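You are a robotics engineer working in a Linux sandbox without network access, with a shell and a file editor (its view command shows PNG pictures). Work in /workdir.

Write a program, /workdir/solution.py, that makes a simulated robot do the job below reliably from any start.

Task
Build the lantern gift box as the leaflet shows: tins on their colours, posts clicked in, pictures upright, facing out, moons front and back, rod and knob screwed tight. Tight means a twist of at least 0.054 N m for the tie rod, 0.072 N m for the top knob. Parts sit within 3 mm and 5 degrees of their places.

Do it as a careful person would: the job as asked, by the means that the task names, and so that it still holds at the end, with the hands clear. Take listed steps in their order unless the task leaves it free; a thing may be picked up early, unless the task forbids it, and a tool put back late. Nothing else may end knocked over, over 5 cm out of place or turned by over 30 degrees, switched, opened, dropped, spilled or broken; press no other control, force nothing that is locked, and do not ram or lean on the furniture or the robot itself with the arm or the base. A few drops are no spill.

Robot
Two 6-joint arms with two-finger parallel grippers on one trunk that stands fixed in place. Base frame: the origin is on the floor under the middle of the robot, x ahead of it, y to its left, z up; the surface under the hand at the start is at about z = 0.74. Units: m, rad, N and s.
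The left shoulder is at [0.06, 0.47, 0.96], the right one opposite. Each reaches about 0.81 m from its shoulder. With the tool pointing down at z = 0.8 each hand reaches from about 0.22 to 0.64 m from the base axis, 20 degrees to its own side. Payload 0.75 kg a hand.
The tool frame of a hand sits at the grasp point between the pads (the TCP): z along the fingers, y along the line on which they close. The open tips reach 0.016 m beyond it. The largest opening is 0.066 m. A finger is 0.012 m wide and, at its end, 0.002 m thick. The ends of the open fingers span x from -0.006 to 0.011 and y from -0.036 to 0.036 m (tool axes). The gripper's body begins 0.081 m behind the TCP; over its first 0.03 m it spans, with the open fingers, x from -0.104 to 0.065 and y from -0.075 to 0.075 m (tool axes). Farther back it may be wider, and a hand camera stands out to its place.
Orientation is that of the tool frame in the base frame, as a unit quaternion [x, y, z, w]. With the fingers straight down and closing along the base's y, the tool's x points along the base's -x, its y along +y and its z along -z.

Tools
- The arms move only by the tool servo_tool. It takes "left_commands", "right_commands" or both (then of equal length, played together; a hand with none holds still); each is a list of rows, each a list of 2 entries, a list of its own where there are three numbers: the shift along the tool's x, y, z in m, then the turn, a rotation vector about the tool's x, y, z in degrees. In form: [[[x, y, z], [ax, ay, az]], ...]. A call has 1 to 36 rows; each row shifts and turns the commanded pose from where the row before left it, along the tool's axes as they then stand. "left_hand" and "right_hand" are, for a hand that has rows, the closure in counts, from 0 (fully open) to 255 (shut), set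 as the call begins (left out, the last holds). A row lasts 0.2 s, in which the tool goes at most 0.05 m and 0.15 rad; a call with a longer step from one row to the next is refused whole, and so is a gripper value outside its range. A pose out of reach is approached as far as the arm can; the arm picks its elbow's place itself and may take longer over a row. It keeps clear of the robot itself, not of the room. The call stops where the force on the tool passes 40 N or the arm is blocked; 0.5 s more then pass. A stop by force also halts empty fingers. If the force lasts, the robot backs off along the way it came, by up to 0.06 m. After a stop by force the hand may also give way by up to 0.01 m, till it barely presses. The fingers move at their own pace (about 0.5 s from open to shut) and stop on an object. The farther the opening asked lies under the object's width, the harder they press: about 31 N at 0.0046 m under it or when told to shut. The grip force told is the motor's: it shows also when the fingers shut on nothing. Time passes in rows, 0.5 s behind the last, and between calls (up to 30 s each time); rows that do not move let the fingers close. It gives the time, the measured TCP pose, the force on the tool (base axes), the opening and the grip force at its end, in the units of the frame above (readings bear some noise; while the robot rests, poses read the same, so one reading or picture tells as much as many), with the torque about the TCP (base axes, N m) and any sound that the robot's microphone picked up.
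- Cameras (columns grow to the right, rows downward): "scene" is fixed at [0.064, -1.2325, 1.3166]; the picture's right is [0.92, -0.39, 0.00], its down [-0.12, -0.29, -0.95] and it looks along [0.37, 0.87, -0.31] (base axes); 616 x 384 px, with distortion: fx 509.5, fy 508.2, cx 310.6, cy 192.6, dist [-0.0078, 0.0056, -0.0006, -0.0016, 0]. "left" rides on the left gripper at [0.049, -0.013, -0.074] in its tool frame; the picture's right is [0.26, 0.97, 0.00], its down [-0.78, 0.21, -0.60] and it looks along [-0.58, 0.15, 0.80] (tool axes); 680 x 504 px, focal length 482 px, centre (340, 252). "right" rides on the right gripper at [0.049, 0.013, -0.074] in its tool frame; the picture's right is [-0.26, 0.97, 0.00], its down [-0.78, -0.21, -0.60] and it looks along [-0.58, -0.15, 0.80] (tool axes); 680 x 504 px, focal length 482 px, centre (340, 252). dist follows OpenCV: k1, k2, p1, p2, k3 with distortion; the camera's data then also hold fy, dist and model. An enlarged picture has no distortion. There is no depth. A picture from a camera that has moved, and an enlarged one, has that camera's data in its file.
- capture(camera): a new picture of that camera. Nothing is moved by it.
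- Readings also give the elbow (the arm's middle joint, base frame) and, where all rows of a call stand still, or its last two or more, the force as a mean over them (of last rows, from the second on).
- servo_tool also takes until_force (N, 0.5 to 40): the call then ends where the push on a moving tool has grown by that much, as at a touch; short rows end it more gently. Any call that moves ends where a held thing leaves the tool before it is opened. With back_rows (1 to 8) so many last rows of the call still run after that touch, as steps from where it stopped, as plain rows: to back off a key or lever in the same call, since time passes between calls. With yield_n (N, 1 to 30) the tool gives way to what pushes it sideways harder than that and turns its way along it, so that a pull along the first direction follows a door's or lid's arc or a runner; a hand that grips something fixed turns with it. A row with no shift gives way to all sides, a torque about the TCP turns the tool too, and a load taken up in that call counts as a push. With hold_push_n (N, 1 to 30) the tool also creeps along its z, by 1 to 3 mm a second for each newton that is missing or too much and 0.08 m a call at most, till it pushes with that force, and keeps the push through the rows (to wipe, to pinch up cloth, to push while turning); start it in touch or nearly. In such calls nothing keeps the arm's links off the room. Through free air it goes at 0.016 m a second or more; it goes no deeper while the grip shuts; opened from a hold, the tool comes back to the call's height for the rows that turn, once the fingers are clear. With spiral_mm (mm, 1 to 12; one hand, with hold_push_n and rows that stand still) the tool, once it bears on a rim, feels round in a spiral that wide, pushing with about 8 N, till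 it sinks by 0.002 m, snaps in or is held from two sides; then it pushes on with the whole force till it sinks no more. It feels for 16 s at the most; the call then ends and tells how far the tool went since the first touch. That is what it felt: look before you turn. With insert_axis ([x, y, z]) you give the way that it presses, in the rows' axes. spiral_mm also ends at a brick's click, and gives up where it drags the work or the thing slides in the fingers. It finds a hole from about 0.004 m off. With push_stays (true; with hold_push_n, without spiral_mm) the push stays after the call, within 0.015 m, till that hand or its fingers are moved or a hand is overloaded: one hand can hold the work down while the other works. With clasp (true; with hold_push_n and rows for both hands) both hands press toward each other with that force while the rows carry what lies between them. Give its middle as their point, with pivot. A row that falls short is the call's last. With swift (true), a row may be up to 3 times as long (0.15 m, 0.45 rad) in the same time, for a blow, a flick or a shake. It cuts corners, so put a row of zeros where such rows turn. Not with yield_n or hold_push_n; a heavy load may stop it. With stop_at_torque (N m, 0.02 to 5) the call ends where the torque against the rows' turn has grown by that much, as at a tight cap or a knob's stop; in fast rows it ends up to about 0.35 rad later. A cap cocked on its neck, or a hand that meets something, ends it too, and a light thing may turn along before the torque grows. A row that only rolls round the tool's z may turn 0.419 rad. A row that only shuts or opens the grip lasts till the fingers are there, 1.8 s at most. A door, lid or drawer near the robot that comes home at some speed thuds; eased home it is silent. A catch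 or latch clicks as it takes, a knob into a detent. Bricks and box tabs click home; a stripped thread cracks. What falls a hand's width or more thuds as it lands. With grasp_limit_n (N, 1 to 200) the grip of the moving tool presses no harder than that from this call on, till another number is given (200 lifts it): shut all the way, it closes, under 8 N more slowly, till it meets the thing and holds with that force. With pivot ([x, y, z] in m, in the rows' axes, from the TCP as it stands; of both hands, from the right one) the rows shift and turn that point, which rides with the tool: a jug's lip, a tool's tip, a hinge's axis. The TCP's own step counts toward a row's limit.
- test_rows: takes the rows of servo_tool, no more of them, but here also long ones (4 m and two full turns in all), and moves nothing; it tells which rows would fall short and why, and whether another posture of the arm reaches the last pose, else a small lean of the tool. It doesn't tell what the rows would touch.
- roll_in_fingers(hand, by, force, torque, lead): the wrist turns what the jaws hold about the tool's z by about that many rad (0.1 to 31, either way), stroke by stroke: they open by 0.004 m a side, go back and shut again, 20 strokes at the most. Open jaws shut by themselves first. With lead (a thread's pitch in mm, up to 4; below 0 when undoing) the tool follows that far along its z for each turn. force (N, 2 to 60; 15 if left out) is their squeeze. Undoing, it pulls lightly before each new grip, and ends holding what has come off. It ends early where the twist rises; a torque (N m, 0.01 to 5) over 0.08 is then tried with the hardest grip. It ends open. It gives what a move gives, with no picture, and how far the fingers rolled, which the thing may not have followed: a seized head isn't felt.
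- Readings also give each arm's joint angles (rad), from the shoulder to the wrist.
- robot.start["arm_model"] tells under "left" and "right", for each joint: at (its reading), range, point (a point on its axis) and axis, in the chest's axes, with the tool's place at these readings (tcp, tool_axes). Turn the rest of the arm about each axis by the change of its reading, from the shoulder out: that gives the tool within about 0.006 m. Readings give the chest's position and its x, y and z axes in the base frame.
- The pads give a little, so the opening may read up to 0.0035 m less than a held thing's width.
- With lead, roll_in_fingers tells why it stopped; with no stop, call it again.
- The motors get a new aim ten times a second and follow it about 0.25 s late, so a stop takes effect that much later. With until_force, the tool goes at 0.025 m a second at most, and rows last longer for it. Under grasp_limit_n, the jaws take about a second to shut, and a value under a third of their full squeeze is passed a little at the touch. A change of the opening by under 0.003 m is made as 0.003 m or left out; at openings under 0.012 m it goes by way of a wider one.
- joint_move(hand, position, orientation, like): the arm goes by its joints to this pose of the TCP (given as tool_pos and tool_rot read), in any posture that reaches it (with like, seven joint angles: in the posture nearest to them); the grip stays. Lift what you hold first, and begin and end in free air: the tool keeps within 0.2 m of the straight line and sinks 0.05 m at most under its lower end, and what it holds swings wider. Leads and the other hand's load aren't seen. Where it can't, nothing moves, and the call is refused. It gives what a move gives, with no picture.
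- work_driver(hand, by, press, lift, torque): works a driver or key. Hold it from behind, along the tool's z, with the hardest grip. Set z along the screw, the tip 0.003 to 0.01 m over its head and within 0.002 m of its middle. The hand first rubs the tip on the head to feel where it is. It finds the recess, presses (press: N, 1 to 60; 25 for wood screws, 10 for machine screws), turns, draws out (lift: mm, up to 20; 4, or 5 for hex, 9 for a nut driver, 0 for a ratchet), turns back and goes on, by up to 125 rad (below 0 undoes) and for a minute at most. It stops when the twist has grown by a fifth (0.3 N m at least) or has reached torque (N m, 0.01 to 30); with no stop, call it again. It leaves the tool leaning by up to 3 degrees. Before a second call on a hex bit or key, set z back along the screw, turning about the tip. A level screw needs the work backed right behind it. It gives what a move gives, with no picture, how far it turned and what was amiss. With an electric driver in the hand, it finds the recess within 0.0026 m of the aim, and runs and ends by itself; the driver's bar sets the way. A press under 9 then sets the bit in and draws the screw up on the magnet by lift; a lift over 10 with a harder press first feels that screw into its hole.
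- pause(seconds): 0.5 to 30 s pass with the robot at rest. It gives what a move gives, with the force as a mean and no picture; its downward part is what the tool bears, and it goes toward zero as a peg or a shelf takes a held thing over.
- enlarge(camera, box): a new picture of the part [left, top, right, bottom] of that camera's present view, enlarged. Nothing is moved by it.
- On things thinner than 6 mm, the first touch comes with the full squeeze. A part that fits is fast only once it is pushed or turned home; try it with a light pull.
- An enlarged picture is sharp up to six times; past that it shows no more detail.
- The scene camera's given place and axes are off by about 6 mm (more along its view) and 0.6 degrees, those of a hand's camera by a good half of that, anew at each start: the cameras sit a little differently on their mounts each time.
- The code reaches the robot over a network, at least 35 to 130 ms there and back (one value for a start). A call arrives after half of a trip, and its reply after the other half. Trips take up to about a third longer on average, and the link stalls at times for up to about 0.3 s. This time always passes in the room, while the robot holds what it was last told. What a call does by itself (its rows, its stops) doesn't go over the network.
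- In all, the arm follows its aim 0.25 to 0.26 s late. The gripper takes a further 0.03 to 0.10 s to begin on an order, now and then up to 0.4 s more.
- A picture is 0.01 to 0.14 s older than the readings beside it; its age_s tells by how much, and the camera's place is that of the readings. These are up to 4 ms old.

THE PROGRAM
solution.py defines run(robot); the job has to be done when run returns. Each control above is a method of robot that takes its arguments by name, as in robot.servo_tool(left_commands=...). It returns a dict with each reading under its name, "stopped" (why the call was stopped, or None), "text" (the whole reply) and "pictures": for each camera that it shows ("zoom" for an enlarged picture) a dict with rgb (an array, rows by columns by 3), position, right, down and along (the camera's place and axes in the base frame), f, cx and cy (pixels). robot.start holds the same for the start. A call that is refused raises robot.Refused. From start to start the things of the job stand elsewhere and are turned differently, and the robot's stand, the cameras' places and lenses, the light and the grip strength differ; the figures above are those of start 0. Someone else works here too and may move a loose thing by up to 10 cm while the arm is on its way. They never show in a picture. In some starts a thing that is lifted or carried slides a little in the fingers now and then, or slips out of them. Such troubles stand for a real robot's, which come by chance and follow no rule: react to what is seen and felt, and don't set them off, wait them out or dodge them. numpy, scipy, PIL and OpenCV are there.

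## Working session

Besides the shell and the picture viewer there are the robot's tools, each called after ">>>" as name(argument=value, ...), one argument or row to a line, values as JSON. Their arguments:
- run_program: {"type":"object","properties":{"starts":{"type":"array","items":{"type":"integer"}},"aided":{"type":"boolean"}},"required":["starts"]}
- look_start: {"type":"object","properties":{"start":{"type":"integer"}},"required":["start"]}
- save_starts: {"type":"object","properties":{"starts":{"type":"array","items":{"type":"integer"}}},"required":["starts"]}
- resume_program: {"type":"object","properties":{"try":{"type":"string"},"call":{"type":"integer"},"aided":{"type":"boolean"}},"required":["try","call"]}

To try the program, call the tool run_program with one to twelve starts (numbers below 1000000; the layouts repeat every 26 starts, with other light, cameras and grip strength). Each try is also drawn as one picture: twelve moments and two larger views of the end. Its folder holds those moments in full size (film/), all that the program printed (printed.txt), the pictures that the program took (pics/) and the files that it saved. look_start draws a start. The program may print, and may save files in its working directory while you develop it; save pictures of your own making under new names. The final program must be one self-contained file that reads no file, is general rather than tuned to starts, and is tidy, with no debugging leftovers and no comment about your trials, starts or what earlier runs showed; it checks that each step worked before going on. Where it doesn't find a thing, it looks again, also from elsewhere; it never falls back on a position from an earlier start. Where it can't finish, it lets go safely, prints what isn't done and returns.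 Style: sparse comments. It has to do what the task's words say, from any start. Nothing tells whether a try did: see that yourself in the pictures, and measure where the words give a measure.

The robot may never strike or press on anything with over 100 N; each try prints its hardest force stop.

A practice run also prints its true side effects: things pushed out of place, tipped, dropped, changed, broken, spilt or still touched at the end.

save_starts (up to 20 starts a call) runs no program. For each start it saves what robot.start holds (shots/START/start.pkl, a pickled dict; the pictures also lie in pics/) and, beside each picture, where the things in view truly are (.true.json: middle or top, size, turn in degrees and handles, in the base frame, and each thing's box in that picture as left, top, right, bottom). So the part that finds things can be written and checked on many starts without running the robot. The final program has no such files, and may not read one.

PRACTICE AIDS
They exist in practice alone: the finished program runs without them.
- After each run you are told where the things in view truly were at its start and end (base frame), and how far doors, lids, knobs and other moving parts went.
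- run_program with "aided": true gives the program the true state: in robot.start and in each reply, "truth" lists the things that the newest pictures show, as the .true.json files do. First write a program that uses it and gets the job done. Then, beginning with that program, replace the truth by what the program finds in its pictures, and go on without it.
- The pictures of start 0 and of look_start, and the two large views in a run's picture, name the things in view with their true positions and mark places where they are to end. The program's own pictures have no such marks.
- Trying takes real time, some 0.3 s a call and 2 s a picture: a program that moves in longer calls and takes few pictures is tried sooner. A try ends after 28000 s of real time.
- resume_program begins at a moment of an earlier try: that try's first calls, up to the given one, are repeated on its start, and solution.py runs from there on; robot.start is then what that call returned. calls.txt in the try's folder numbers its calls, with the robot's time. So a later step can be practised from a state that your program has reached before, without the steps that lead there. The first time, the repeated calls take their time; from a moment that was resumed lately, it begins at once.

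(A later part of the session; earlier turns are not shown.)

>>> run_program(
  starts=[0],
  aided=true,
)

```text
start 0: the program crashed; ended at 207 s after 62 calls; force stops 0; side effects: lb tin2 is still touched; picture: runs/014_start0/film.png
truly, at the start (base frame, m): lantern base middle [0.548, -0.011, 0.76], turned -102.0 degrees; tea tin middle [0.447, 0.213, 0.799], turned -90.0 degrees; tea tin middle [0.447, 0.349, 0.799], turned -90.0 degrees; tea tin middle [0.447, 0.145, 0.799], turned -90.0 degrees; tea tin middle [0.447, 0.281, 0.799], turned -90.0 degrees; moon panel middle [0.602, 0.316, 0.815], turned -90.0 degrees; blossom panel middle [0.602, 0.18, 0.815], turned -90.0 degrees; moon panel middle [0.665, 0.316, 0.815], turned -90.0 degrees; blossom panel middle [0.665, 0.18, 0.815], turned -90.0 degrees; large roof middle [0.635, -0.305, 0.775], turned -91.0 degrees; small roof middle [0.428, -0.205, 0.766], turned 127.0 degrees; corner post middle [0.522, 0.3, 0.825], turned -90.0 degrees; corner post middle [0.522, 0.248, 0.825], turned -90.0 degrees; corner post middle [0.522, 0.196, 0.825], turned -90.0 degrees; corner post middle [0.522, 0.144, 0.825], turned -90.0 degrees; tie rod middle [0.522, 0.352, 0.852], turned -90.0 degrees
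truly, at the end (base frame, m): lantern base middle [0.286, -0.006, 0.76], turned -90.0 degrees; tea tin middle [0.447, 0.213, 0.799], turned -90.0 degrees; tea tin middle [0.316, -0.035, 0.835], turned -134.0 degrees; tea tin middle [0.447, 0.281, 0.799], turned -90.0 degrees; moon panel middle [0.602, 0.316, 0.815], turned -90.0 degrees; blossom panel middle [0.602, 0.18, 0.815], turned -90.0 degrees; moon panel middle [0.665, 0.316, 0.815], turned -90.0 degrees; blossom panel middle [0.665, 0.18, 0.815], turned -90.0 degrees; large roof middle [0.635, -0.305, 0.775], turned -91.0 degrees; small roof middle [0.428, -0.205, 0.766], turned 127.0 degrees; corner post middle [0.522, 0.3, 0.825], turned -90.0 degrees; corner post middle [0.522, 0.248, 0.825], turned -90.0 degrees; corner post middle [0.522, 0.196, 0.825], turned -90.0 degrees; corner post middle [0.522, 0.144, 0.825], turned -90.0 degrees; tie rod middle [0.522, 0.352, 0.852], turned -90.0 degrees; top knob middle [0.475, -0.315, 0.767], turned -90.0 degrees
Traceback (most recent call last):
  File "solution.py", line 1254, in run
    job.place_tins(); save(job,'tins')
    ~~~~~~~~~~~~~~^^
  File "solution.py", line 1153, in place_tins
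    self.insert(arm, tin, inv(self.base.pose) @ place, WELL_DEPTH * MM, 6, 3)
    ~~~~~~~~~~~^^^^^^^^^^^^^^^^^^^^^^^^^^^^^^^^^^^^^^^^^^^^^^^^^^^^^^^^^^^^^^
  File "solution.py", line 1127, in insert
    self.observe(arm, [hole + EZ * z + 0.008 * np.array([a, b, 0]) for a, b in CORNERS for z in (0.002, 0.02, 0.04)])
    ~~~~~~~~~~~~^^^^^^^^^^^^^^^^^^^^^^^^^^^^^^^^^^^^^^^^^^^^^^^^^^^^^^^^^^^^^^^^^^^^^^^^^^^^^^^^^^^^^^^^^^^^^^^^^^^^^
  File "solution.py", line 1120, in observe
    self.travel(arm.mate, self.viewpoint(arm.mate, points, azimuths, (0.27,), (15, 25, 5), (arm.load,)), still=4)
                          ~~~~~~~~~~~~~~^^^^^^^^^^^^^^^^^^^^^^^^^^^^^^^^^^^^^^^^^^^^^^^^^^^^^^^^^^^^^^^
  File "solution.py", line 947, in viewpoint
    raise Trouble(f"the {arm.side} hand finds no place to look from")
<run_path>.Trouble: the right hand finds no place to look from
```

```bash
cd /workdir && wc -l src/*.py solution.py | tail -8; tail -12 runs/014_start0/log.txt | cut -c1-250; sed -n 1,40p runs/014_start0/prof.txt | cut -c1-130
```

```text
   108 src/a_geom.py
   353 src/b_vision.py
   120 src/c_parts.py
   252 src/d_arm.py
   187 src/e_cell.py
   137 src/g_job.py
  1258 solution.py
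  2415 total
[42]    sight right base 637 1.0 [ 0.92  0.1  -0.63 -0.15 -0.07  0.14]
[47]    sight left base 607 0.96 [ 1.1   3.42  1.49 -0.05  0.24  0.09]
[50]    sight left base 672 1.0 [ 0.69 -0.27  0.28 -0.13  0.07 -0.  ]
[50] [ 0.16  0.07  0.07 -0.26 -0.56 -2.53] [-0.34 -0.04  0.05  0.44  0.12  1.6 ] [2.77 1.15 8.68 3.52 1.63 1.42 1.8  1.96 6.55 2.7  1.96 2.51]
[50] [287.16  -5.77 741.98] -89.87552348649888 [522.95 247.4  739.83]
[51] SAVED bench real 67
[51] TIN 1 1
[51]    choose tin (7, 7.0, 50) pick z [ 0.08 -0.04 -1.  ] put z [ 0.02 -0.08 -1.  ] put y [0.97 0.26 0.  ]
[54]    take tin (98, 0.7777777777777778) [-0.39 -0.17  0.64  0.07  0.29  0.  ]
[55]       settle 1 [-0.15  0.3  -0.4 ] [0.14 0.25 0.06]
[59]       settle 3 [-1.55 -0.03 -0.76] [-0.17  0.2  -0.17]
[60]    gripped 0.0385 [-0.17 -0.03 -1.11 -0.02  0.14 -0.01]
         3051718 function calls (2973756 primitive calls) in 76.344 seconds

   Ordered by: cumulative time
   List reduced from 539 to 45 due to restriction <45>

   ncalls  tottime  percall  cumtime  percall filename:lineno(function)
      395   67.280    0.170   67.280    0.170 {built-in method select.select}
       38    0.001    0.000   57.579    1.515 solution.py:714(send)
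       49    0.002    0.000   57.578    1.175 solution.py:703(call)
       31    0.024    0.001   53.962    1.741 solution.py:721(follow)
       18    0.001    0.000   47.581    2.643 solution.py:924(travel)
        1    0.004    0.004   37.720   37.720 solution.py:1208(survey)
        1    0.000    0.000   28.501   28.501 solution.py:1240(bench)
        2    0.004    0.002   14.391    7.196 solution.py:1041(calibrate)
        1    0.003    0.003   11.146   11.146 solution.py:1047(slide_base)
       13    0.001    0.000   10.344    0.796 solution.py:773(capture)
        1    0.001    0.001    9.625    9.625 solution.py:1144(place_tins)
        3    0.000    0.000    8.665    2.888 solution.py:1037(rest)
        1    0.000    0.000    6.458    6.458 solution.py:1091(take)
        7    0.000    0.000    4.226    0.604 solution.py:769(grip)
       12    0.001    0.000    3.740    0.312 solution.py:958(sight)
        1    0.000    0.000    2.963    2.963 solution.py:1122(insert)
        4    0.001    0.000    2.930    0.732 solution.py:754(settle)
        4    0.000    0.000    2.403    0.601 solution.py:751(move)
      728    0.114    0.000    2.028    0.003 solution.py:859(gap)
       20    1.324    0.066    2.011    0.101 solution.py:345(slide)
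       18    0.001    0.000    1.934    0.107 solution.py:880(route)
       12    0.001    0.000    1.910    0.159 solution.py:950(align)
      488    0.000    0.000    1.670    0.003 {built-in method builtins.all}
       36    0.001    0.000    1.670    0.046 solution.py:920(<genexpr>)
       18    0.013    0.001    1.669    0.093 solution.py:889(free)
       15    0.014    0.001    1.598    0.107 solution.py:397(__init__)
      316    0.053    0.000    1.325    0.004 solution.py:313(edges)
   123663    1.127    0.000    1.127    0.000 {method 'reduce' of 'numpy.ufunc' objects}
      361    0.076    0.000    0.967    0.003 solution.py:302(clear)
     6900    0.407    0.000    0.946    0.000 solution.py:226(gap)
     7779    0.357    0.000    0.661    0.000 solution.py:234(hides)
```

```bash
cd /workdir && ls && wc -l src/*.py dev/*.py && cat src/a_geom.py src/b_vision.py
```

```text
build.py
dev
pics
runs
shots
solution.py
src
start0
tmp
  108 src/a_geom.py
  353 src/b_vision.py
  120 src/c_parts.py
  252 src/d_arm.py
  187 src/e_cell.py
  137 src/g_job.py
   52 dev/aided.py
   22 dev/dbg.py
   36 dev/e1.py
   19 dev/e2.py
   24 dev/e3.py
   11 dev/e4.py
   70 dev/meas.py
   61 dev/tools.py
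   70 dev/x0.py
 1522 total
"""Builds the lantern gift box with two soft arms, guided by edge models fitted to the hand cameras' pictures."""
import functools
import itertools

import cv2
import numpy as np
from scipy.spatial import ConvexHull
from scipy.spatial.transform import Rotation

MM = 1e-3
DEG = np.pi / 180
EX, EY, EZ = np.eye(3)


class Trouble(Exception):
    pass


# ---------------------------------------------------------------- geometry

def unit(v):
    v = np.asarray(v, float)
    return v / np.maximum(np.linalg.norm(v, axis=-1, keepdims=True), 1e-12)


def norm(v):
    return float(np.linalg.norm(v))


def rot(v):
    return cv2.Rodrigues(np.asarray(v, float))[0]


def rotvec(R):
    return Rotation.from_matrix(R[:3, :3]).as_rotvec()


def frame(p=(0, 0, 0), R=None):
    T = np.eye(4)
    T[:3, 3] = p
    if R is not None:
        T[:3, :3] = R
    return T


def level(x, y, z, yaw=0.0):
    return frame((x, y, z), rot(EZ * yaw))


def inv(T):
    return frame(-T[:3, :3].T @ T[:3, 3], T[:3, :3].T)


def apply(T, P):
    return np.asarray(P, float) @ T[:3, :3].T + T[:3, 3]


def twist(x):
    return frame(x[:3], rot(x[3:]))


def untwist(T):
    return np.r_[T[:3, 3], rotvec(T)]


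def shifted(T, d):
    return frame(T[:3, 3] + d, T[:3, :3])


def yaw_of(T):
    return float(np.arctan2(T[1, 0] - T[0, 1], T[0, 0] + T[1, 1]))


def wrap(a, period=2 * np.pi):
    return (a + period / 2) % period - period / 2


def angle(a, b):
    return float(np.arccos(np.clip(unit(a) @ unit(b), -1, 1)))


def swing(a, b):
    """The least rotation that takes direction a to b."""
    return rot(unit(np.cross(a, b)) * angle(a, b))


def turn_about(axis, a, b):
    """The angle about an axis that takes a toward b."""
    return float(np.arctan2(axis @ np.cross(a, b), a @ b - (axis @ a) * (axis @ b)))


def adjoint(T):
    """Carries twists given in the frame T over to the frame that T is given in."""
    R = T[:3, :3]
    return np.block([[R, np.cross(T[:3, 3], R.T).T], [np.zeros((3, 3)), R]])


def spread(shift, turn):
    return np.r_[np.broadcast_to(shift, 3) * MM, np.broadcast_to(turn, 3) * DEG]


def aim(heading, tilt=0.0, roll=0.0):
    """Tool axes: fingers down, then tilted out toward the heading, then rolled."""
    return rot(EZ * heading) @ rot(-EY * tilt) @ np.diag([-1.0, 1.0, -1.0]) @ rot(EZ * roll)


def blend(A, B, s):
    return frame(A[:3, 3] + s * (B[:3, 3] - A[:3, 3]), A[:3, :3] @ rot(s * rotvec(A[:3, :3].T @ B[:3, :3])))
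# ---------------------------------------------------------------- edge models

# Colour contrasts: weights on R, G, B whose sum is higher inside an edge than outside.
ANY = np.zeros(3)
RED = np.array([0.7, -0.7, 0.0])
GOLD = np.array([0.0, 0.7, -0.7])
WARM = np.array([0.7, 0.0, -0.7])
BRIGHT = np.full(3, 0.58)
DARK = -BRIGHT


class Shape:
    """Convex solids that hide things, and sampled edges that show in pictures (sizes in mm)."""

    def __init__(self):
        self.solids, self.hulls, self.rows, self.lathes = [], [], [], []

    def solid(self, points):
        points = np.asarray(points, float) * MM
        hull = ConvexHull(points)
        self.hulls.append(hull)
        planes = np.unique(hull.equations.round(7), axis=0)
        middle = (points.min(0) + points.max(0)) / 2
        self.solids.append((planes, middle, np.linalg.norm(points - middle, axis=1).max()))
        return self

    def samples(self, P, tangent, inward, n1, n2, contrast):
        """An edge shows where just one of the faces n1 and n2 looks at the camera."""
        columns = [P * MM, unit(tangent), unit(inward), unit(n1), unit(n2), contrast]
        self.rows.append(np.hstack([np.broadcast_to(c, P.shape) for c in columns]))

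    def line(self, a, b, inward, n1, n2=ANY, contrast=ANY):
        a, b = np.array(a, float), np.array(b, float)
        length = norm(b - a)
        trim = min(1.0, 0.2 * length) / length
        t = np.linspace(trim, 1 - trim, int(np.clip(length / 0.7, 4, 120)))[:, None]
        self.samples(a + t * (b - a), b - a, inward, n1, n2, contrast)

    def outline(self, corners, normal, contrast, hole=False):
        corners = np.array(corners, float)
        for a, b in zip(corners, np.roll(corners, -1, 0)):
            inward = np.cross(normal, b - a)
            inward *= np.sign(inward @ (corners.mean(0) - a)) * (-1 if hole else 1)
            self.line(a, b, inward, normal, contrast=contrast)

    def circle(self, centre, r, contrast, hole=False, normal=EZ, rim=False):
        t = np.linspace(0, 2 * np.pi, int(np.clip(8 * r, 24, 120)), endpoint=False)
        out = np.c_[np.cos(t), np.sin(t), 0 * t]
        inward = -out - normal if rim else out if hole else -out
        self.samples(centre + r * out, np.cross(EZ, out), inward, normal, out if rim else ANY, contrast)

    def box(self, lo, hi, contrast=None):
        self.solid(list(itertools.product(*zip(lo, hi))))
        if contrast is not None:
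            for k, s, t in itertools.product(range(3), (0, 1), (0, 1)):
                i, j = (k + 1) % 3, (k + 2) % 3
                a, b = np.array(lo, float), np.array(hi, float)
                a[i] = b[i] = (lo, hi)[s][i]
                a[j] = b[j] = (lo, hi)[t][j]
                n1, n2 = np.eye(3)[i] * (2 * s - 1), np.eye(3)[j] * (2 * t - 1)
                self.line(a, b, -n1 - n2, n1, n2, contrast)
        return self

    def lathe(self, profile, contrast=None):
        """A convex body of revolution about z, given as (radius, height) pairs."""
        t = np.arange(16) * np.pi / 8
        self.solid(np.vstack([np.c_[r * np.cos(t), r * np.sin(t), 0 * t + z] for r, z in profile]))
        if contrast is not None:
            self.lathes += [(np.array(a) * MM, np.array(b) * MM, contrast) for a, b in zip(profile, profile[1:])]
        return self

    def edges(self, eye):
        """Rows of point, tangent, inward direction and contrast for the edges that face the eye."""
        if len(self.rows) != 1:
            self.rows = [np.vstack(self.rows + [np.zeros((0, 18))])]
        E = self.rows[0]
        view = unit(eye - E[:, :3])
        d1, d2 = (E[:, 9:12] * view).sum(1), (E[:, 12:15] * view).sum(1)
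        flat = ~E[:, 12:15].any(1)
        keep = np.where(flat, d1 > 0.12, (d1 > 0) != (d2 > 0))
        out = [np.c_[E[keep, :9], E[keep, 15:]]]
        for (r0, z0), (r1, z1), contrast in self.lathes:
            nr, nz = unit([z1 - z0, r0 - r1])
            c = (nr * r0 + nz * (z0 - eye[2])) / (nr * np.hypot(eye[0], eye[1]) + 1e-12)
            if abs(c) < 0.98:
                length = np.hypot(r1 - r0, z1 - z0) / MM
                trim = min(1.0 / length, 0.2)
                t = np.linspace(trim, 1 - trim, int(np.clip(length / 0.7, 4, 150)))[:, None]
                for side in (-1, 1):
                    phi = np.arctan2(eye[1], eye[0]) + side * np.arccos(c)
                    radial = np.array([np.cos(phi), np.sin(phi), 0])
                    a, b = r0 * radial + z0 * EZ, r1 * radial + z1 * EZ
                    rest = np.r_[unit(b - a), -nr * radial - nz * EZ, contrast]
                    out.append(np.c_[a + t * (b - a), np.tile(rest, (len(t), 1))])
        return np.vstack(out)

    def skin(self):
        """Points all over the surface, some 8 mm apart."""
        points = []
        for hull in self.hulls:
            for a, b, c in hull.points[hull.simplices]:
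                n = int(max(norm(a - b), norm(b - c), norm(c - a)) / 0.005) + 2
                u, v = (x.ravel() / (n - 1) for x in np.indices((n, n)))
                points.append((a + u[:, None] * (b - a) + v[:, None] * (c - a))[u + v < 1.001])
        points = np.vstack(points)
        thinned = points[np.unique(points // 0.008, axis=0, return_index=True)[1]]
        return np.vstack([thinned] + [hull.points[hull.vertices] for hull in self.hulls])

    def ball(self):
        points = np.vstack([hull.points for hull in self.hulls])
        middle = (points.min(0) + points.max(0)) / 2
        return middle, np.linalg.norm(points - middle, axis=1).max()

    def gap(self, P, limit):
        """A lower bound for the distance of the points from the solids, up to a limit."""
        for planes, middle, radius in self.solids:
            near = P[((P - middle) ** 2).sum(1) < (radius + max(limit, 0)) ** 2]
            if len(near):
                limit = min(limit, (near @ planes[:, :3].T + planes[:, 3]).max(1).min())
        return limit

    def hides(self, eye, P, margin):
        hidden = np.zeros(len(P), bool)
        D = P - eye
        length = np.linalg.norm(D, axis=1)
        D = D / length[:, None]
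        for planes, middle, radius in self.solids:
            m = middle - eye
            along = np.clip(D @ m, 0, length)
            near = np.flatnonzero((m @ m - 2 * along * (D @ m) + along ** 2 < (radius + 0.004) ** 2) & ~hidden)
            if len(near):
                slope = D[near] @ planes[:, :3].T
                slope[np.abs(slope) < 1e-9] = 1e-9
                t = (margin - planes[:, :3] @ eye - planes[:, 3]) / slope
                enter = np.where(slope < 0, t, 0.003).max(1)
                leave = np.where(slope > 0, t, np.inf).min(1)
                hidden[near] = enter < np.minimum(leave, length[near] - max(6 * margin, 0))
        return hidden


class Body:
    """A pose, relative to a parent if it has one, and what is to be seen there."""

    def __init__(self, name, shape=None, T=None, parent=None):
        self.name, self.shape, self.parent = name, shape, parent
        self.T = np.eye(4) if T is None else T

    @property
    def pose(self):
        return self.T if self.parent is None else self.parent.pose @ self.T

    @property
    def place(self):
        return self.pose[:3, 3]

    def attach(self, parent):
        pose = self.pose
        self.parent, self.T = parent, pose if parent is None else inv(parent.pose) @ pose

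    def rides_on(self, other):
        return self is other or (self.parent is not None and self.parent.rides_on(other))


class View:
    def __init__(self, picture, camera):
        self.camera, self.rgb = camera, picture["rgb"]
        self.image = cv2.GaussianBlur(self.rgb.astype(np.float32), (0, 0), 0.8)
        self.f, self.centre = picture["f"], np.array([picture["cx"], picture["cy"]]) - 0.5
        self.size = np.array(self.rgb.shape[1::-1])

    def project(self, P):
        C = apply(inv(self.camera.pose), P)
        return C[..., :2] / np.maximum(C[..., 2:], 1e-4) * self.f + self.centre

    def inside(self, uv, margin=4):
        return ((uv > margin) & (uv < self.size - margin)).all(-1)

    def ray(self, uv):
        uv = np.asarray(uv, float)
        return np.concatenate([(uv - self.centre) / self.f, np.ones_like(uv[..., :1])], -1) @ self.camera.pose[:3, :3].T

    def onto(self, uv, z):
        d, eye = self.ray(uv), self.camera.place
        return eye + d * (z - eye[2]) / np.minimum(d[..., 2:], -1e-6)

    def sample(self, uv):
        uv = uv.astype(np.float32)
        return cv2.remap(self.image, uv[..., 0], uv[..., 1], cv2.INTER_LINEAR, borderMode=cv2.BORDER_REPLICATE)

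    def clear(self, P, scene, owner=None, margin=0.0008):
        """Which of these points lie in the picture with nothing before them."""
        free = self.inside(self.project(P))
        for body in scene:
            i = np.flatnonzero(free)
            if len(i) and body.shape is not None:
                back = inv(body.pose)
                free[i] = ~body.shape.hides(apply(back, self.camera.place), apply(back, P[i]),
                                            -0.00015 if body is owner else margin)
        return free

    def edges(self, body, scene, spacing=4.0):
        """The body's visible edges: points in its own frame, outward picture normals, contrasts."""
        pose = body.pose
        E = body.shape.edges(apply(inv(pose), self.camera.place))
        P = apply(pose, E[:, :3])
        uv = self.project(P)
        tangent = unit(self.project(P + 1e-4 * E[:, 3:6] @ pose[:3, :3].T) - uv)
        normal = np.c_[-tangent[:, 1], tangent[:, 0]]
        inward = self.project(P + 1e-4 * E[:, 6:9] @ pose[:3, :3].T) - uv
        normal *= np.where((normal * inward).sum(1) > 0, -1, 1)[:, None]
        i = np.flatnonzero(self.inside(uv))
        cells = np.c_[uv[i] // spacing, np.round(normal[i] * 1.2)]
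        i = i[np.unique(cells, axis=0, return_index=True)[1]] if len(i) else i
        i = i[self.clear(P[i], scene, body)]
        return E[i, :3], normal[i], E[i, 9:]

    def search(self, uv, normal, contrast, reach):
        """Offsets along the normals to the best edge within reach, and where there is one."""
        step = 0.5 if reach < 7 else 1.0
        t = np.arange(-np.ceil(reach) - 2, np.ceil(reach) + 2.01, step)
        line = uv[:, None] + t[None, :, None] * normal[:, None]
        side = normal[:, None, ::-1] * [-1, 1]
        profile = sum(self.sample(line + s * side) for s in (-1.6, 0, 1.6)) / 3
        k = int(1 / step)
        change, t = profile[:, :-2 * k] - profile[:, 2 * k:], t[k:-k]
        g = np.where(contrast.any(1)[:, None], (change * contrast[:, None]).sum(2), np.linalg.norm(change, axis=2))
        peak = (g[:, 1:-1] >= g[:, :-2]) & (g[:, 1:-1] > g[:, 2:]) & (g[:, 1:-1] > 4.0)
        score = np.where(peak, np.sqrt(np.abs(g[:, 1:-1])) * np.exp(-0.5 * (t[1:-1] / reach) ** 2), 0)
        best, i = score.argmax(1) + 1, np.arange(len(uv))
        a, b, c = g[i, best - 1], g[i, best], g[i, best + 1]
        return t[best] + 0.5 * step * (a - c) / np.minimum(a - 2 * b + c, -1e-6), peak.any(1)

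    def slide(self, bodies, scene, reach, rolls=(0.0,)):
        """The shift (px) and roll about the picture's middle that lay the bodies' edges best on the picture."""
        rows = [(self.project(apply(b.pose, P)), n, c) for b in bodies for P, n, c in [self.edges(b, scene, 6.0)]]
        uv, normal, contrast = (np.vstack(x) for x in zip(*rows))
        if len(uv) < 6:
            return np.zeros(2), 0.0
        k = max(2, int(np.ceil(reach / 24)))
        small = cv2.GaussianBlur(cv2.resize(self.image, None, fx=1 / k, fy=1 / k, interpolation=cv2.INTER_AREA), (0, 0), 0.9)
        r = int(np.ceil(reach / k))
        pad = r + 40
        gx, gy = (np.pad(cv2.Sobel(small, -1, *d) / 4, ((pad, pad), (pad, pad), (0, 0))) for d in ((1, 0), (0, 1)))
        pick = np.linspace(0, len(uv) - 1, min(len(uv), 350)).astype(int)
        offsets = np.arange(-r, r + 1)
        nearness = np.exp(-0.15 * (offsets[:, None] ** 2 + offsets ** 2) / r ** 2)
        best = (-np.inf, np.zeros(2), 0.0)
        for roll in rolls:
            turn = rot(EZ * roll)[:2, :2]
            at = np.round(((uv[pick] - self.centre) @ turn.T + self.centre + 0.5) / k - 0.5).astype(int) + pad
            total = np.zeros_like(nearness)
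            for (x, y), n, c in zip(at, normal[pick] @ turn.T, contrast[pick]):
                window = np.s_[y - r:y + r + 1, x - r:x + r + 1]
                change = -n[0] * gx[window] - n[1] * gy[window]
                if change.shape[:2] == total.shape:
                    g = np.maximum(change @ c, 0) if c.any() else 0.5 * np.linalg.norm(change, axis=2)
                    total += g / (g + 10)
            total *= nearness
            y, x = np.unravel_index(total.argmax(), total.shape)
            if total[y, x] > best[0]:
                best = (total[y, x], np.array([x - r, y - r], float) * k, roll)
        return best[1:]


class Loose:
    """How far a body may be off (mm and degrees along the axes of a pivot frame that rides on it)."""

    def __init__(self, body, shift, turn, pivot=None):
        self.body = body
        self.sigma = spread(shift, turn)
        self.pivot = np.eye(4) if pivot is None else pivot
        self.start = body.T @ self.pivot

    @property
    def offset(self):
        return untwist(inv(self.start) @ self.body.T @ self.pivot)

    def undo(self):
        self.body.T = self.start @ inv(self.pivot)


class Fit:
    """Moves the loose bodies and cameras till the targets' edges lie on those in the views."""

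    def __init__(self, views, targets, loose, scene, reaches=(8, 5, 3, 2)):
        self.loose, self.matches = loose, []
        weight = np.concatenate([1 / x.sigma for x in loose])
        self.information = np.diag(weight ** 2)
        for n, reach in enumerate(reaches):
            if n < 2 or n == len(reaches) - 1:
                found = [(v, b) + v.edges(b, scene) for v in views for b in targets]
            self.matches = []
            for view, body, P, normal, contrast in found:
                if len(P):
                    scale = max(1.0, view.f / 480) ** (0.9 if n < len(reaches) - 1 else 0.5)
                    uv = view.project(apply(body.pose, P))
                    offset, ok = view.search(uv, normal, contrast, reach * scale)
                    goal = uv + offset[:, None] * normal
                    self.matches.append((view, body, P[ok], normal[ok], goal[ok], len(P), scale))
            for share in (0.6, 0.35, 0.22, 0.18):
                self.improve(weight, reach * share)

    def improve(self, weight, slack):
        H = np.diag(weight ** 2)
        g = -weight ** 2 * np.concatenate([x.offset for x in self.loose])
        for view, body, P, normal, goal, _, scale in self.matches:
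            P = apply(body.pose, P)
            miss = ((goal - view.project(P)) * normal).sum(1)
            J = self.slope(view, body, P, normal)
            w = 1 / (1 + (miss / (slack * scale)) ** 2) ** 2 / (scale * max(1.0, 2 * slack)) ** 2
            H += J.T @ (J * w[:, None])
            g += J.T @ (w * miss)
        self.information = H
        for x, step in zip(self.loose, np.linalg.solve(H, g).reshape(-1, 6)):
            x.body.T = x.body.T @ x.pivot @ twist(step) @ inv(x.pivot)

    def slope(self, view, body, P, normal):
        camera = view.camera.pose
        C = apply(inv(camera), P)
        d = np.c_[normal, -(normal * C[:, :2]).sum(1) / C[:, 2]] * view.f / C[:, 2:]
        return self.along(P, d @ camera[:3, :3].T, body, view.camera)

    def along(self, P, d, body, other):
        columns = []
        for x in self.loose:
            sign = body.rides_on(x.body) - other.rides_on(x.body)
            T = x.body.pose @ x.pivot
            columns.append(sign * np.c_[d @ T[:3, :3], np.cross(P - T[:3, 3], d) @ T[:3, :3]])
        return np.hstack(columns)

    def support(self, body=None, view=None):
        """How many expected edge points were found in place, and their share."""
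        hits = total = 0
        for v, b, P, normal, goal, count, scale in self.matches:
            if body in (None, b) and view in (None, v):
                hits += int((np.abs(((goal - v.project(apply(b.pose, P))) * normal).sum(1)) < 0.9 * scale).sum())
                total += count
        return hits, hits / max(total, 1)

    def doubt(self, point, body, other):
        """Standard deviations of where a point of one body lies to another, along the room's axes."""
        J = self.along(np.tile(point, (3, 1)), np.eye(3), body, other)
        return np.sqrt(np.diag(J @ np.linalg.solve(self.information, J.T)))

    def covariance(self, body):
        i = 6 * [x.body for x in self.loose].index(body)
        return np.linalg.inv(self.information)[i:i + 6, i:i + 6]

    def undo(self):
        for x in self.loose:
            x.undo()
```

```bash
cd /workdir && cat src/c_parts.py src/d_arm.py
```

```text
# ---------------------------------------------------------------- the kit and the grippers (mm)

TABLE = 0.74
CORNERS = ((1, 1), (-1, 1), (-1, -1), (1, -1))
DECK, WELL, WELL_DEPTH, SOCKET = 30.0, 29.0, 14.0, 66.0
TIN_HEIGHT, POST_HEIGHT, TENON, ROD_HEIGHT, PANEL_HEIGHT = 84.0, 144.0, 14.0, 214.0, 128.0
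KNOB_HEIGHT, RACK_TOP, TRAY_TOP = 35.5, 27.0, 9.0
# half width of eaves and skirt, height of eaves, half width, foot and top of the collar
LARGE_ROOF, SMALL_ROOF = (93.9, 80, 8.2, 21.8, 29.9, 52.0), (53.8, 27, 5.3, 15.8, 21.0, 35.1)
TIN_SLOTS = [(-75, y, 17) for y in (-102, -34, 34, 102)]
POST_SLOTS = [(0, y, 13) for y in (-104, -52, 0, 52)]
ROD_SLOT = (0, 104, 5)
PANEL_SLOTS = [(x, y, 11) for x in (80, 140) for y in (-68, 68)]


def square(half, z, x=0.0, y=0.0):
    return [(x + a * half, y + b * half, z) for a, b in CORNERS]


def quarters():
    return [rot(EZ * k * np.pi / 2) for k in range(4)]


def base_shape():
    S = Shape().box((-85, -85, 0), (85, 85, DECK))
    S.outline(square(85, DECK), EZ, RED)
    for R in quarters():
        S.line(R @ (85, -85, 0), R @ (85, 85, 0), EZ, R @ EX, contrast=RED)
        S.line(R @ (85, 85, 0), R @ (85, 85, DECK), R @ (-1, -1, 0), R @ EX, R @ EY, RED)
    for a, b in CORNERS:
        S.outline(square(6.25, DECK, a * SOCKET, b * SOCKET), EZ, RED, hole=True)
        S.circle(np.array([a * WELL, b * WELL, DECK]), 20.73, RED, hole=True)
    return S.lathe([(3, DECK), (3, DECK + 8), (2, DECK + 9)], GOLD)


def rack_shape():
    S = Shape().box((-110, -140, 0), (170, 140, RACK_TOP), ANY)
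    for x, y, _ in TIN_SLOTS:
        S.circle(np.array([x, y, RACK_TOP]), 21.5, ANY, hole=True)
    return S


def tin_shape():
    S = Shape().lathe([(20, 0.4), (20, TIN_HEIGHT - 0.4)], ANY)
    S.circle(EZ * (TIN_HEIGHT - 0.4), 19.7, ANY, rim=True)
    S.circle(EZ * 0.4, 19.7, ANY, normal=-EZ, rim=True)
    return S


def post_shape():
    S = Shape().box((-8.87, -8.87, TENON), (8.87, 8.87, POST_HEIGHT - 0.15), DARK)
    S.box((-5.87, -5.87, 0.15), (5.87, 5.87, TENON), GOLD)
    for R in quarters():
        S.line(R @ (5, -2.2, POST_HEIGHT), R @ (5, 2.2, POST_HEIGHT), R @ -EX, EZ, contrast=GOLD)
        for s in (-1, 1):
            S.line(R @ (8.9, 2.3 * s, TENON + 2), R @ (8.9, 2.3 * s, POST_HEIGHT - 2), R @ EY * -s, R @ (1, -1.2 * s, 0), contrast=GOLD)
    return S


def rod_shape():
    S = Shape().lathe([(5.9, 0), (5.9, 197.5), (3, 201.5)], GOLD).lathe([(2.9, 201.5), (2.9, 212.5)], GOLD)
    S.circle(EZ * 0, 5.7, GOLD, normal=-EZ, rim=True)
    S.circle(EZ * (ROD_HEIGHT - 0.5), 2, GOLD, rim=True)
    return S


def panel_shape():
    return Shape().box((-1.5, -60.4, 0), (1.5, 60.4, PANEL_HEIGHT), ANY)


def roof_shape(half, skirt, eave, collar, foot, top):
    S = Shape().solid(square(half, eave) + square(half, eave + 3.8) + square(collar, 0.7 * foot + 0.3 * eave))
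    S.box((-collar, -collar, eave), (collar, collar, top)).box((-skirt, -skirt, 0), (skirt, skirt, eave))
    for R in quarters():
        out = R @ EX
        S.line(R @ (half, -half, eave + 3.8), R @ (half, half, eave + 3.8), -out, EZ + 0.12 * out, contrast=RED)
        S.line(R @ (half, -half, eave), R @ (half, half, eave), EZ, out, contrast=WARM)
        S.line(R @ (collar, -collar, foot), R @ (collar, collar, foot), EZ, out, contrast=GOLD)
        S.line(R @ (collar, -collar, top), R @ (collar, collar, top), -EZ, out, contrast=GOLD)
        S.line(R @ (collar, collar, foot), R @ (collar, collar, top), R @ (-1, -1, 0), out, R @ EY, GOLD)
    S.outline(square(6.85, top), EZ, RED, hole=True)
    return S


def knob_shape():
    S = Shape().lathe([(10.8, 0.2), (10.8, 13.6)], GOLD).lathe([(14.4, 13.6), (14.4, 26.2), (1.5, KNOB_HEIGHT)], GOLD)
    S.circle(EZ * 0.2, 10.8, GOLD, normal=-EZ, rim=True)
    S.circle(EZ * 13.6, 14.4, GOLD, normal=-EZ, rim=True)
    S.circle(EZ * 26.2, 14.4, GOLD, rim=True)
    return S


@functools.lru_cache(None)
def hand_shape(opening):
    """Fingers and gripper body in the tool frame."""
    S = Shape()
    for s in (-1, 1):
        def at(*p):
            return (np.reshape(p, (-1, 3)) + [0, opening / 2, 0]) * [1, s, 1]
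        A, B, C, E, F = at(8.2, -0.4, 14.1, -1.5, -0.4, 14.1, -20.85, 5, -38.5, 8.05, 2.35, 14.1, 18.6, 24.9, -38.5)
        S.solid(np.vstack([A, B, C, E, F, at(-1.5, 2.3, 14.1, 18.6, 5, -38.5, -20.8, 25, -38.5,
                                             -30, 8, -65, -30, 28, -65, 19, 8, -81, 19, 28, -81, -26, 8, -81, -26, 28, -81)]))
        S.solid(np.vstack([at(x, y, z) for y in (6, 28) for x, z in ((17, -38), (26, -44), (30, -53), (27, -63), (17, -67))]))
        for a, b, share in ((A, B, 1), (B, C, 0.6), (E, F, 0.5)):
            S.line(a, a + share * (b - a), (A + B + C + F) / 4 - a, 0.5 * EX - EZ, contrast=DARK)
    S.box((-24, -76, -103), (24, 76, -81)).box((-30, -32, -215), (40, 32, -103))
    return S.box((-105, -26, -145), (-30, 26, -86)).box((24, -22, -106), (62, 22, -88))


def camera_shape():
    return Shape().box((-9, -9, -19), (9, 9, -1))


def link_shape():
    return Shape().box((-35, -35, -25), (35, 35, 330))


def room_shape():
    """The robot's stand, and the leaflet with the wall behind it."""
    return Shape().box((-300, -800, 600), (170, 800, 800)).box((750, -800, 600), (1000, 800, 1300))
# ---------------------------------------------------------------- arms

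JOINTS = [0, 1, 3, 4, 5, 6]
FRICTION = np.array([5.5, 11, 5.5, 2, 2, 4]) * 1e-3  # how far each joint trails its command (rad)
STILL = [[0.0, 0.0, 0.0], [0.0, 0.0, 0.0]]


class Chain:
    """Kinematics of one arm, with the elbow up and the wrist bent down."""

    def __init__(self, start, side):
        model = start["arm_model"][side]
        chest = frame(start["chest position"], np.array(start["chest axes"]).T)
        self.home, self.limits = np.array(model["at"])[JOINTS], np.array(model["range"])[JOINTS]
        self.points = apply(chest, np.array(model["point"])[JOINTS])
        self.axes = unit(np.array(model["axis"])[JOINTS] @ chest[:3, :3].T)
        self.tool = chest @ frame(model["tcp"], Rotation.from_matrix(np.array(model["tool_axes"]).T).as_matrix())
        self.shoulder, self.elbow, self.wrist = self.points[[1, 2, 4]]
        self.back = apply(inv(self.tool), self.wrist)
        self.lengths = norm(self.elbow - self.shoulder), norm(self.wrist - self.elbow)

    def walk(self, q):
        """The tool's pose and each joint's point and axis."""
        R, t, points, axes = np.eye(3), np.zeros(3), [], []
        for p, a, d in zip(self.points, self.axes, q - self.home):
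            points.append(R @ p + t)
            axes.append(R @ a)
            R = R @ rot(a * d)
            t = points[-1] - R @ p
        return frame(t, R) @ self.tool, np.array(points), np.array(axes)

    def pose(self, q):
        return self.walk(q)[0]

    def jacobian(self, q, at):
        _, points, axes = self.walk(q)
        return np.c_[np.cross(axes, at - points), axes].T

    def stretch(self, T):
        return norm(apply(T, self.back) - self.shoulder) / sum(self.lengths)

    def solve(self, T, roll=0.0, most=0.985):
        """The joint angles for a tool pose, with the last one near roll; None if out of reach."""
        if self.stretch(T) > most:
            return None
        a, (l1, l2), d = self.axes, self.lengths, np.zeros(6)
        now, goal = self.wrist - self.shoulder, apply(T, self.back) - self.shoulder
        bend = [np.arccos(np.clip((v @ v - l1 ** 2 - l2 ** 2) / (2 * l1 * l2), -1, 1)) for v in (now, goal)]
        d[0], d[2] = turn_about(a[0], now, goal), bend[1] - bend[0]
        bent = self.elbow - self.shoulder + rot(a[2] * d[2]) @ (self.wrist - self.elbow)
        d[1] = turn_about(a[1], bent, rot(-a[0] * d[0]) @ goal)
        rest = (rot(a[0] * d[0]) @ rot(a[1] * (d[1] + d[2]))).T @ T[:3, :3] @ self.tool[:3, :3].T
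        d[4] = angle(a[3], rest @ a[5]) - angle(a[3], a[5])
        d[3] = turn_about(a[3], rot(a[4] * d[4]) @ a[5], rest @ a[5])
        d[5] = turn_about(a[5], a[4], rot(-a[4] * d[4]) @ rot(-a[3] * d[3]) @ rest @ a[4])
        q = self.home + d
        q[5] = roll + wrap(q[5] - roll)
        fits = (q > self.limits[:, 0] + 0.1).all() and (q < self.limits[:, 1] - 0.1).all()
        return q if fits and q[4] > 0.2 and abs(q[3]) < 2.0 else None


def pose_of(picture):
    axes = np.c_[picture["right"], picture["down"], picture["along"]]
    return frame(picture["position"], Rotation.from_matrix(axes).as_matrix())


class Arm:
    """An arm as it truly stands: its readings, put right by the joint offsets that the pictures show."""

    def __init__(self, robot, side):
        self.robot, self.side, self.chain = robot, side, Chain(robot.start, side)
        self.offsets, self.sag, self.load, self.mate = np.zeros(6), np.zeros(6), None, None
        self.hand = Body(side + " hand")
        self.links = [Body(side + " link", link_shape()) for _ in range(2)]
        self.read(robot.start)
        self.command = self.reading.copy()
        mount = inv(self.chain.pose(self.reading)) @ pose_of(robot.start["pictures"][side])
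        self.camera = Body(side + " camera", camera_shape(), mount, self.hand)
        self.bodies = [self.hand, self.camera] + self.links

    def read(self, reply):
        def get(name):
            return np.array(reply[f"{self.side}_{name}"], float)
        told = frame(get("tool_pos"), Rotation.from_quat(get("tool_rot")).as_matrix())
        q = get("joint angles")[JOINTS]
        T, sigma = self.chain.pose(q), spread(0.25, 0.08)
        J = self.chain.jacobian(q, T[:3, 3]) / sigma[:, None]
        miss = np.r_[told[:3, 3] - T[:3, 3], rotvec(told @ inv(T))] / sigma
        self.reading = q + np.linalg.solve(J.T @ J + np.eye(6) / 0.0006 ** 2, J.T @ miss)
        self.force = get("mean force" if self.side + "_mean force" in reply else "wrist_force")
        self.opening = float(get("opening"))
        self.hand.shape = hand_shape(round(self.opening / MM))
        self.update()

    def update(self):
        self.q = self.reading + self.offsets
        self.hand.T, points, axes = self.chain.walk(self.q)
        for link, T in zip(self.links, self.link_poses(points, axes)):
            link.T = T

    @staticmethod
    def link_poses(points, axes):
        along = unit([points[2] - points[1], points[4] - points[2]])
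        return [frame(p, np.c_[np.cross(axes[1], z), axes[1], z]) for p, z in zip(points[1:3], along)]

    @property
    def pose(self):
        return self.chain.pose(self.q)

    def solve(self, T, near=None):
        q = self.chain.solve(T, (self.q if near is None else near)[5], 0.996)
        if q is None:
            raise Trouble(f"the {self.side} arm can't reach there")
        return q

    def call(self, tool, **arguments):
        self.reply = getattr(self.robot, tool)(**arguments)
        self.read(self.reply)
        self.mate.read(self.reply)
        trace(self, tool, arguments, self.reply)  #dbg
        return self.reply

    def rebase(self):
        """After a stop the command lies at the measured pose, where the arm's weight bears on its friction."""
        self.command, self.sag = self.reading.copy(), -FRICTION * [0, 1, 1, 0, 0, 0]

    def send(self, rows, **options):
        for i in range(0, len(rows), 36):
            if self.call("servo_tool", **{self.side + "_commands": rows[i:i + 36]}, **options)["stopped"]:
                self.rebase()
                return self.reply["stopped"]
        return None

    def follow(self, path, still=1, pace=1.0, extra=0.0, boldness=1.0, **options):
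        """Goes along a joint path, the commands running ahead by what friction makes each joint trail."""
        rows, last, command = [], self.q.copy(), self.command + extra
        slack = np.clip((self.command - self.reading - self.sag) / FRICTION, -1, 1)
        T, travel = self.chain.pose(self.command), np.zeros(6)
        for q in path:
            step = np.where(np.abs(q - last) > 0.0009, q - last, 0)
            edge = np.where(step == 0, slack, np.sign(step) * np.maximum(boldness, np.sign(step) * slack))
            command = command + step + (edge - slack) * FRICTION
            last, slack, travel = last + step, edge, travel + np.abs(step)
            goal = self.chain.pose(command)
            rows += rows_between(T, goal, pace)
            T = goal
        stopped = self.send(rows + [STILL] * still, **options)
        if not stopped:
            slack = np.where(travel > 0.03, slack, np.clip(slack + (last - self.q) / FRICTION, -1, 1))
            self.command = self.reading + np.clip(command - self.reading, -0.06, 0.06)
            self.sag = self.command - self.reading - slack * FRICTION
        return stopped

    def line(self, T, step=0.02):
        """The joint path that takes the tool straight to a pose."""
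        start = self.pose
        change = untwist(inv(start) @ T)
        n = int(max(norm(change[:3]) / step, norm(change[3:]) / (step * 5))) + 1
        path = [self.q]
        for k in range(n):
            path.append(self.solve(blend(start, T, (k + 1) / n), path[-1]))
        return path[1:]

    def move(self, T, step=0.02, **options):
        return self.follow(self.line(T, step), **options)

    def settle(self, T, at=None, within=(1.0, 1.0, 1.5), tries=6):
        """Corrects the pose till the point `at` of the goal is met within so many mm."""
        at = T[:3, 3] if at is None else at
        goal, extra = self.solve(T), 0.0
        for n in range(tries + 1):
            miss = apply(self.pose @ inv(T), at) - at
            if n == tries or (norm(miss / MM / within) < 1 and norm(rotvec(self.pose @ inv(T))) < 1.0 * DEG):
                note("      settle", n, miss / MM, rotvec(self.pose @ inv(T)) / DEG)  #dbg
                return miss
            before = self.q
            if self.follow([goal], still=2, extra=extra, boldness=0.8):
                raise Trouble(f"the {self.side} arm met something")
            stuck = (np.abs(goal - self.q) > 0.002) & (np.abs(self.q - before) < 0.001)
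            extra = stuck * np.sign(goal - self.q) * FRICTION * 0.3

    def grip(self, opening, force=200):
        counts = int(np.clip(255 * (1 - opening / 0.066), 0, 255))
        self.send([STILL] * (3 if force == 200 else 6), grasp_limit_n=force, **{self.side + "_hand": counts})

    def capture(self):
        CALLS[0] += 1  #dbg
        return View(self.robot.capture(camera=self.side)["pictures"][self.side], self.camera)


def rows_between(A, B, pace=1.0):
    change = untwist(inv(A) @ B)
    n = int(max(norm(change[:3]) / 0.045, norm(change[3:]) / 0.14) / pace) + 1
    poses = [blend(A, B, k / n) for k in range(n + 1)]
    steps = [untwist(inv(a) @ b) for a, b in zip(poses, poses[1:])]
    return [[step[:3].tolist(), (step[3:] / DEG).tolist()] for step in steps]


class Calibration:
    """Joint offsets, camera mounts and landmark poses from the places where the cameras saw the landmarks."""

    def __init__(self, arms):
        self.arms, self.sightings, self.marks = arms, [], {}
        self.mounts = {arm: (arm.camera.T.copy(), np.diag(spread((3.5, 3.5, 5), 0.35) ** 2)) for arm in arms}

    def add(self, arm, body, covariance):
        mark = self.marks.setdefault(body, Body(body.name, T=body.pose.copy()))
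        self.sightings.append((arm, arm.reading.copy(), mark, inv(body.pose) @ arm.camera.pose, covariance))

    def forget(self, body):
        """What was seen of the body still counts, but says nothing of where it is from now on."""
        self.marks.pop(body, None)

    def solve(self):
        marks = list(dict.fromkeys(s[2] for s in self.sightings))
        size = 24 + 6 * len(marks)
        for _ in range(5):
            H, g, misses = np.zeros((size, size)), np.zeros(size), []

            def term(miss, covariance, blocks, robust=False):
                J, W = np.zeros((6, size)), np.linalg.inv(covariance)
                for i, block in blocks:
                    J[:, i:i + 6] = block
                W = W / (1 + robust * miss @ W @ miss / 20)
                H[:] += J.T @ W @ J
                g[:] -= J.T @ W @ miss
            for k, arm in enumerate(self.arms):
                mount, covariance = self.mounts[arm]
                term(arm.offsets, np.diag(np.array([1.2, 1, 1, 2.5, 2.5, 3]) * DEG) ** 2, [(12 * k, np.eye(6))])
                term(untwist(inv(mount) @ arm.camera.T), covariance, [(12 * k + 6, np.eye(6))])
            for k, mark in enumerate(marks):
                flat = level(*mark.place[:2], TABLE, yaw_of(mark.T))
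                term(untwist(inv(flat) @ mark.T), np.diag(spread((500, 500, 1), (0.1, 0.1, 90)) ** 2), [(24 + 6 * k, np.eye(6))])
            for arm, reading, mark, seen, covariance in self.sightings:
                q = reading + arm.offsets
                camera = arm.chain.pose(q) @ arm.camera.T
                J = np.kron(np.eye(2), camera[:3, :3].T) @ arm.chain.jacobian(q, camera[:3, 3])
                noise = covariance + J @ J.T * 0.0006 ** 2 + np.diag(spread(0.15, 0.02) ** 2)
                miss, i = untwist(inv(mark.T @ seen) @ camera), 12 * self.arms.index(arm)
                term(miss, noise, [(i, J), (i + 6, np.eye(6)), (24 + 6 * marks.index(mark), -adjoint(inv(seen)))], _ > 1)
                misses.append(miss @ np.linalg.solve(noise, miss))  #dbg
            steps = np.linalg.solve(H, g).reshape(-1, 6)
            for k, arm in enumerate(self.arms):
                arm.offsets = arm.offsets + steps[2 * k]
                arm.camera.T = arm.camera.T @ twist(steps[2 * k + 1])
            for mark, step in zip(marks, steps[4:]):
                mark.T = mark.T @ twist(step)
        self.misses = np.array(misses)  #dbg
        for arm in self.arms:
            arm.update()
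        for body, mark in self.marks.items():
            body.T = mark.T.copy()
```

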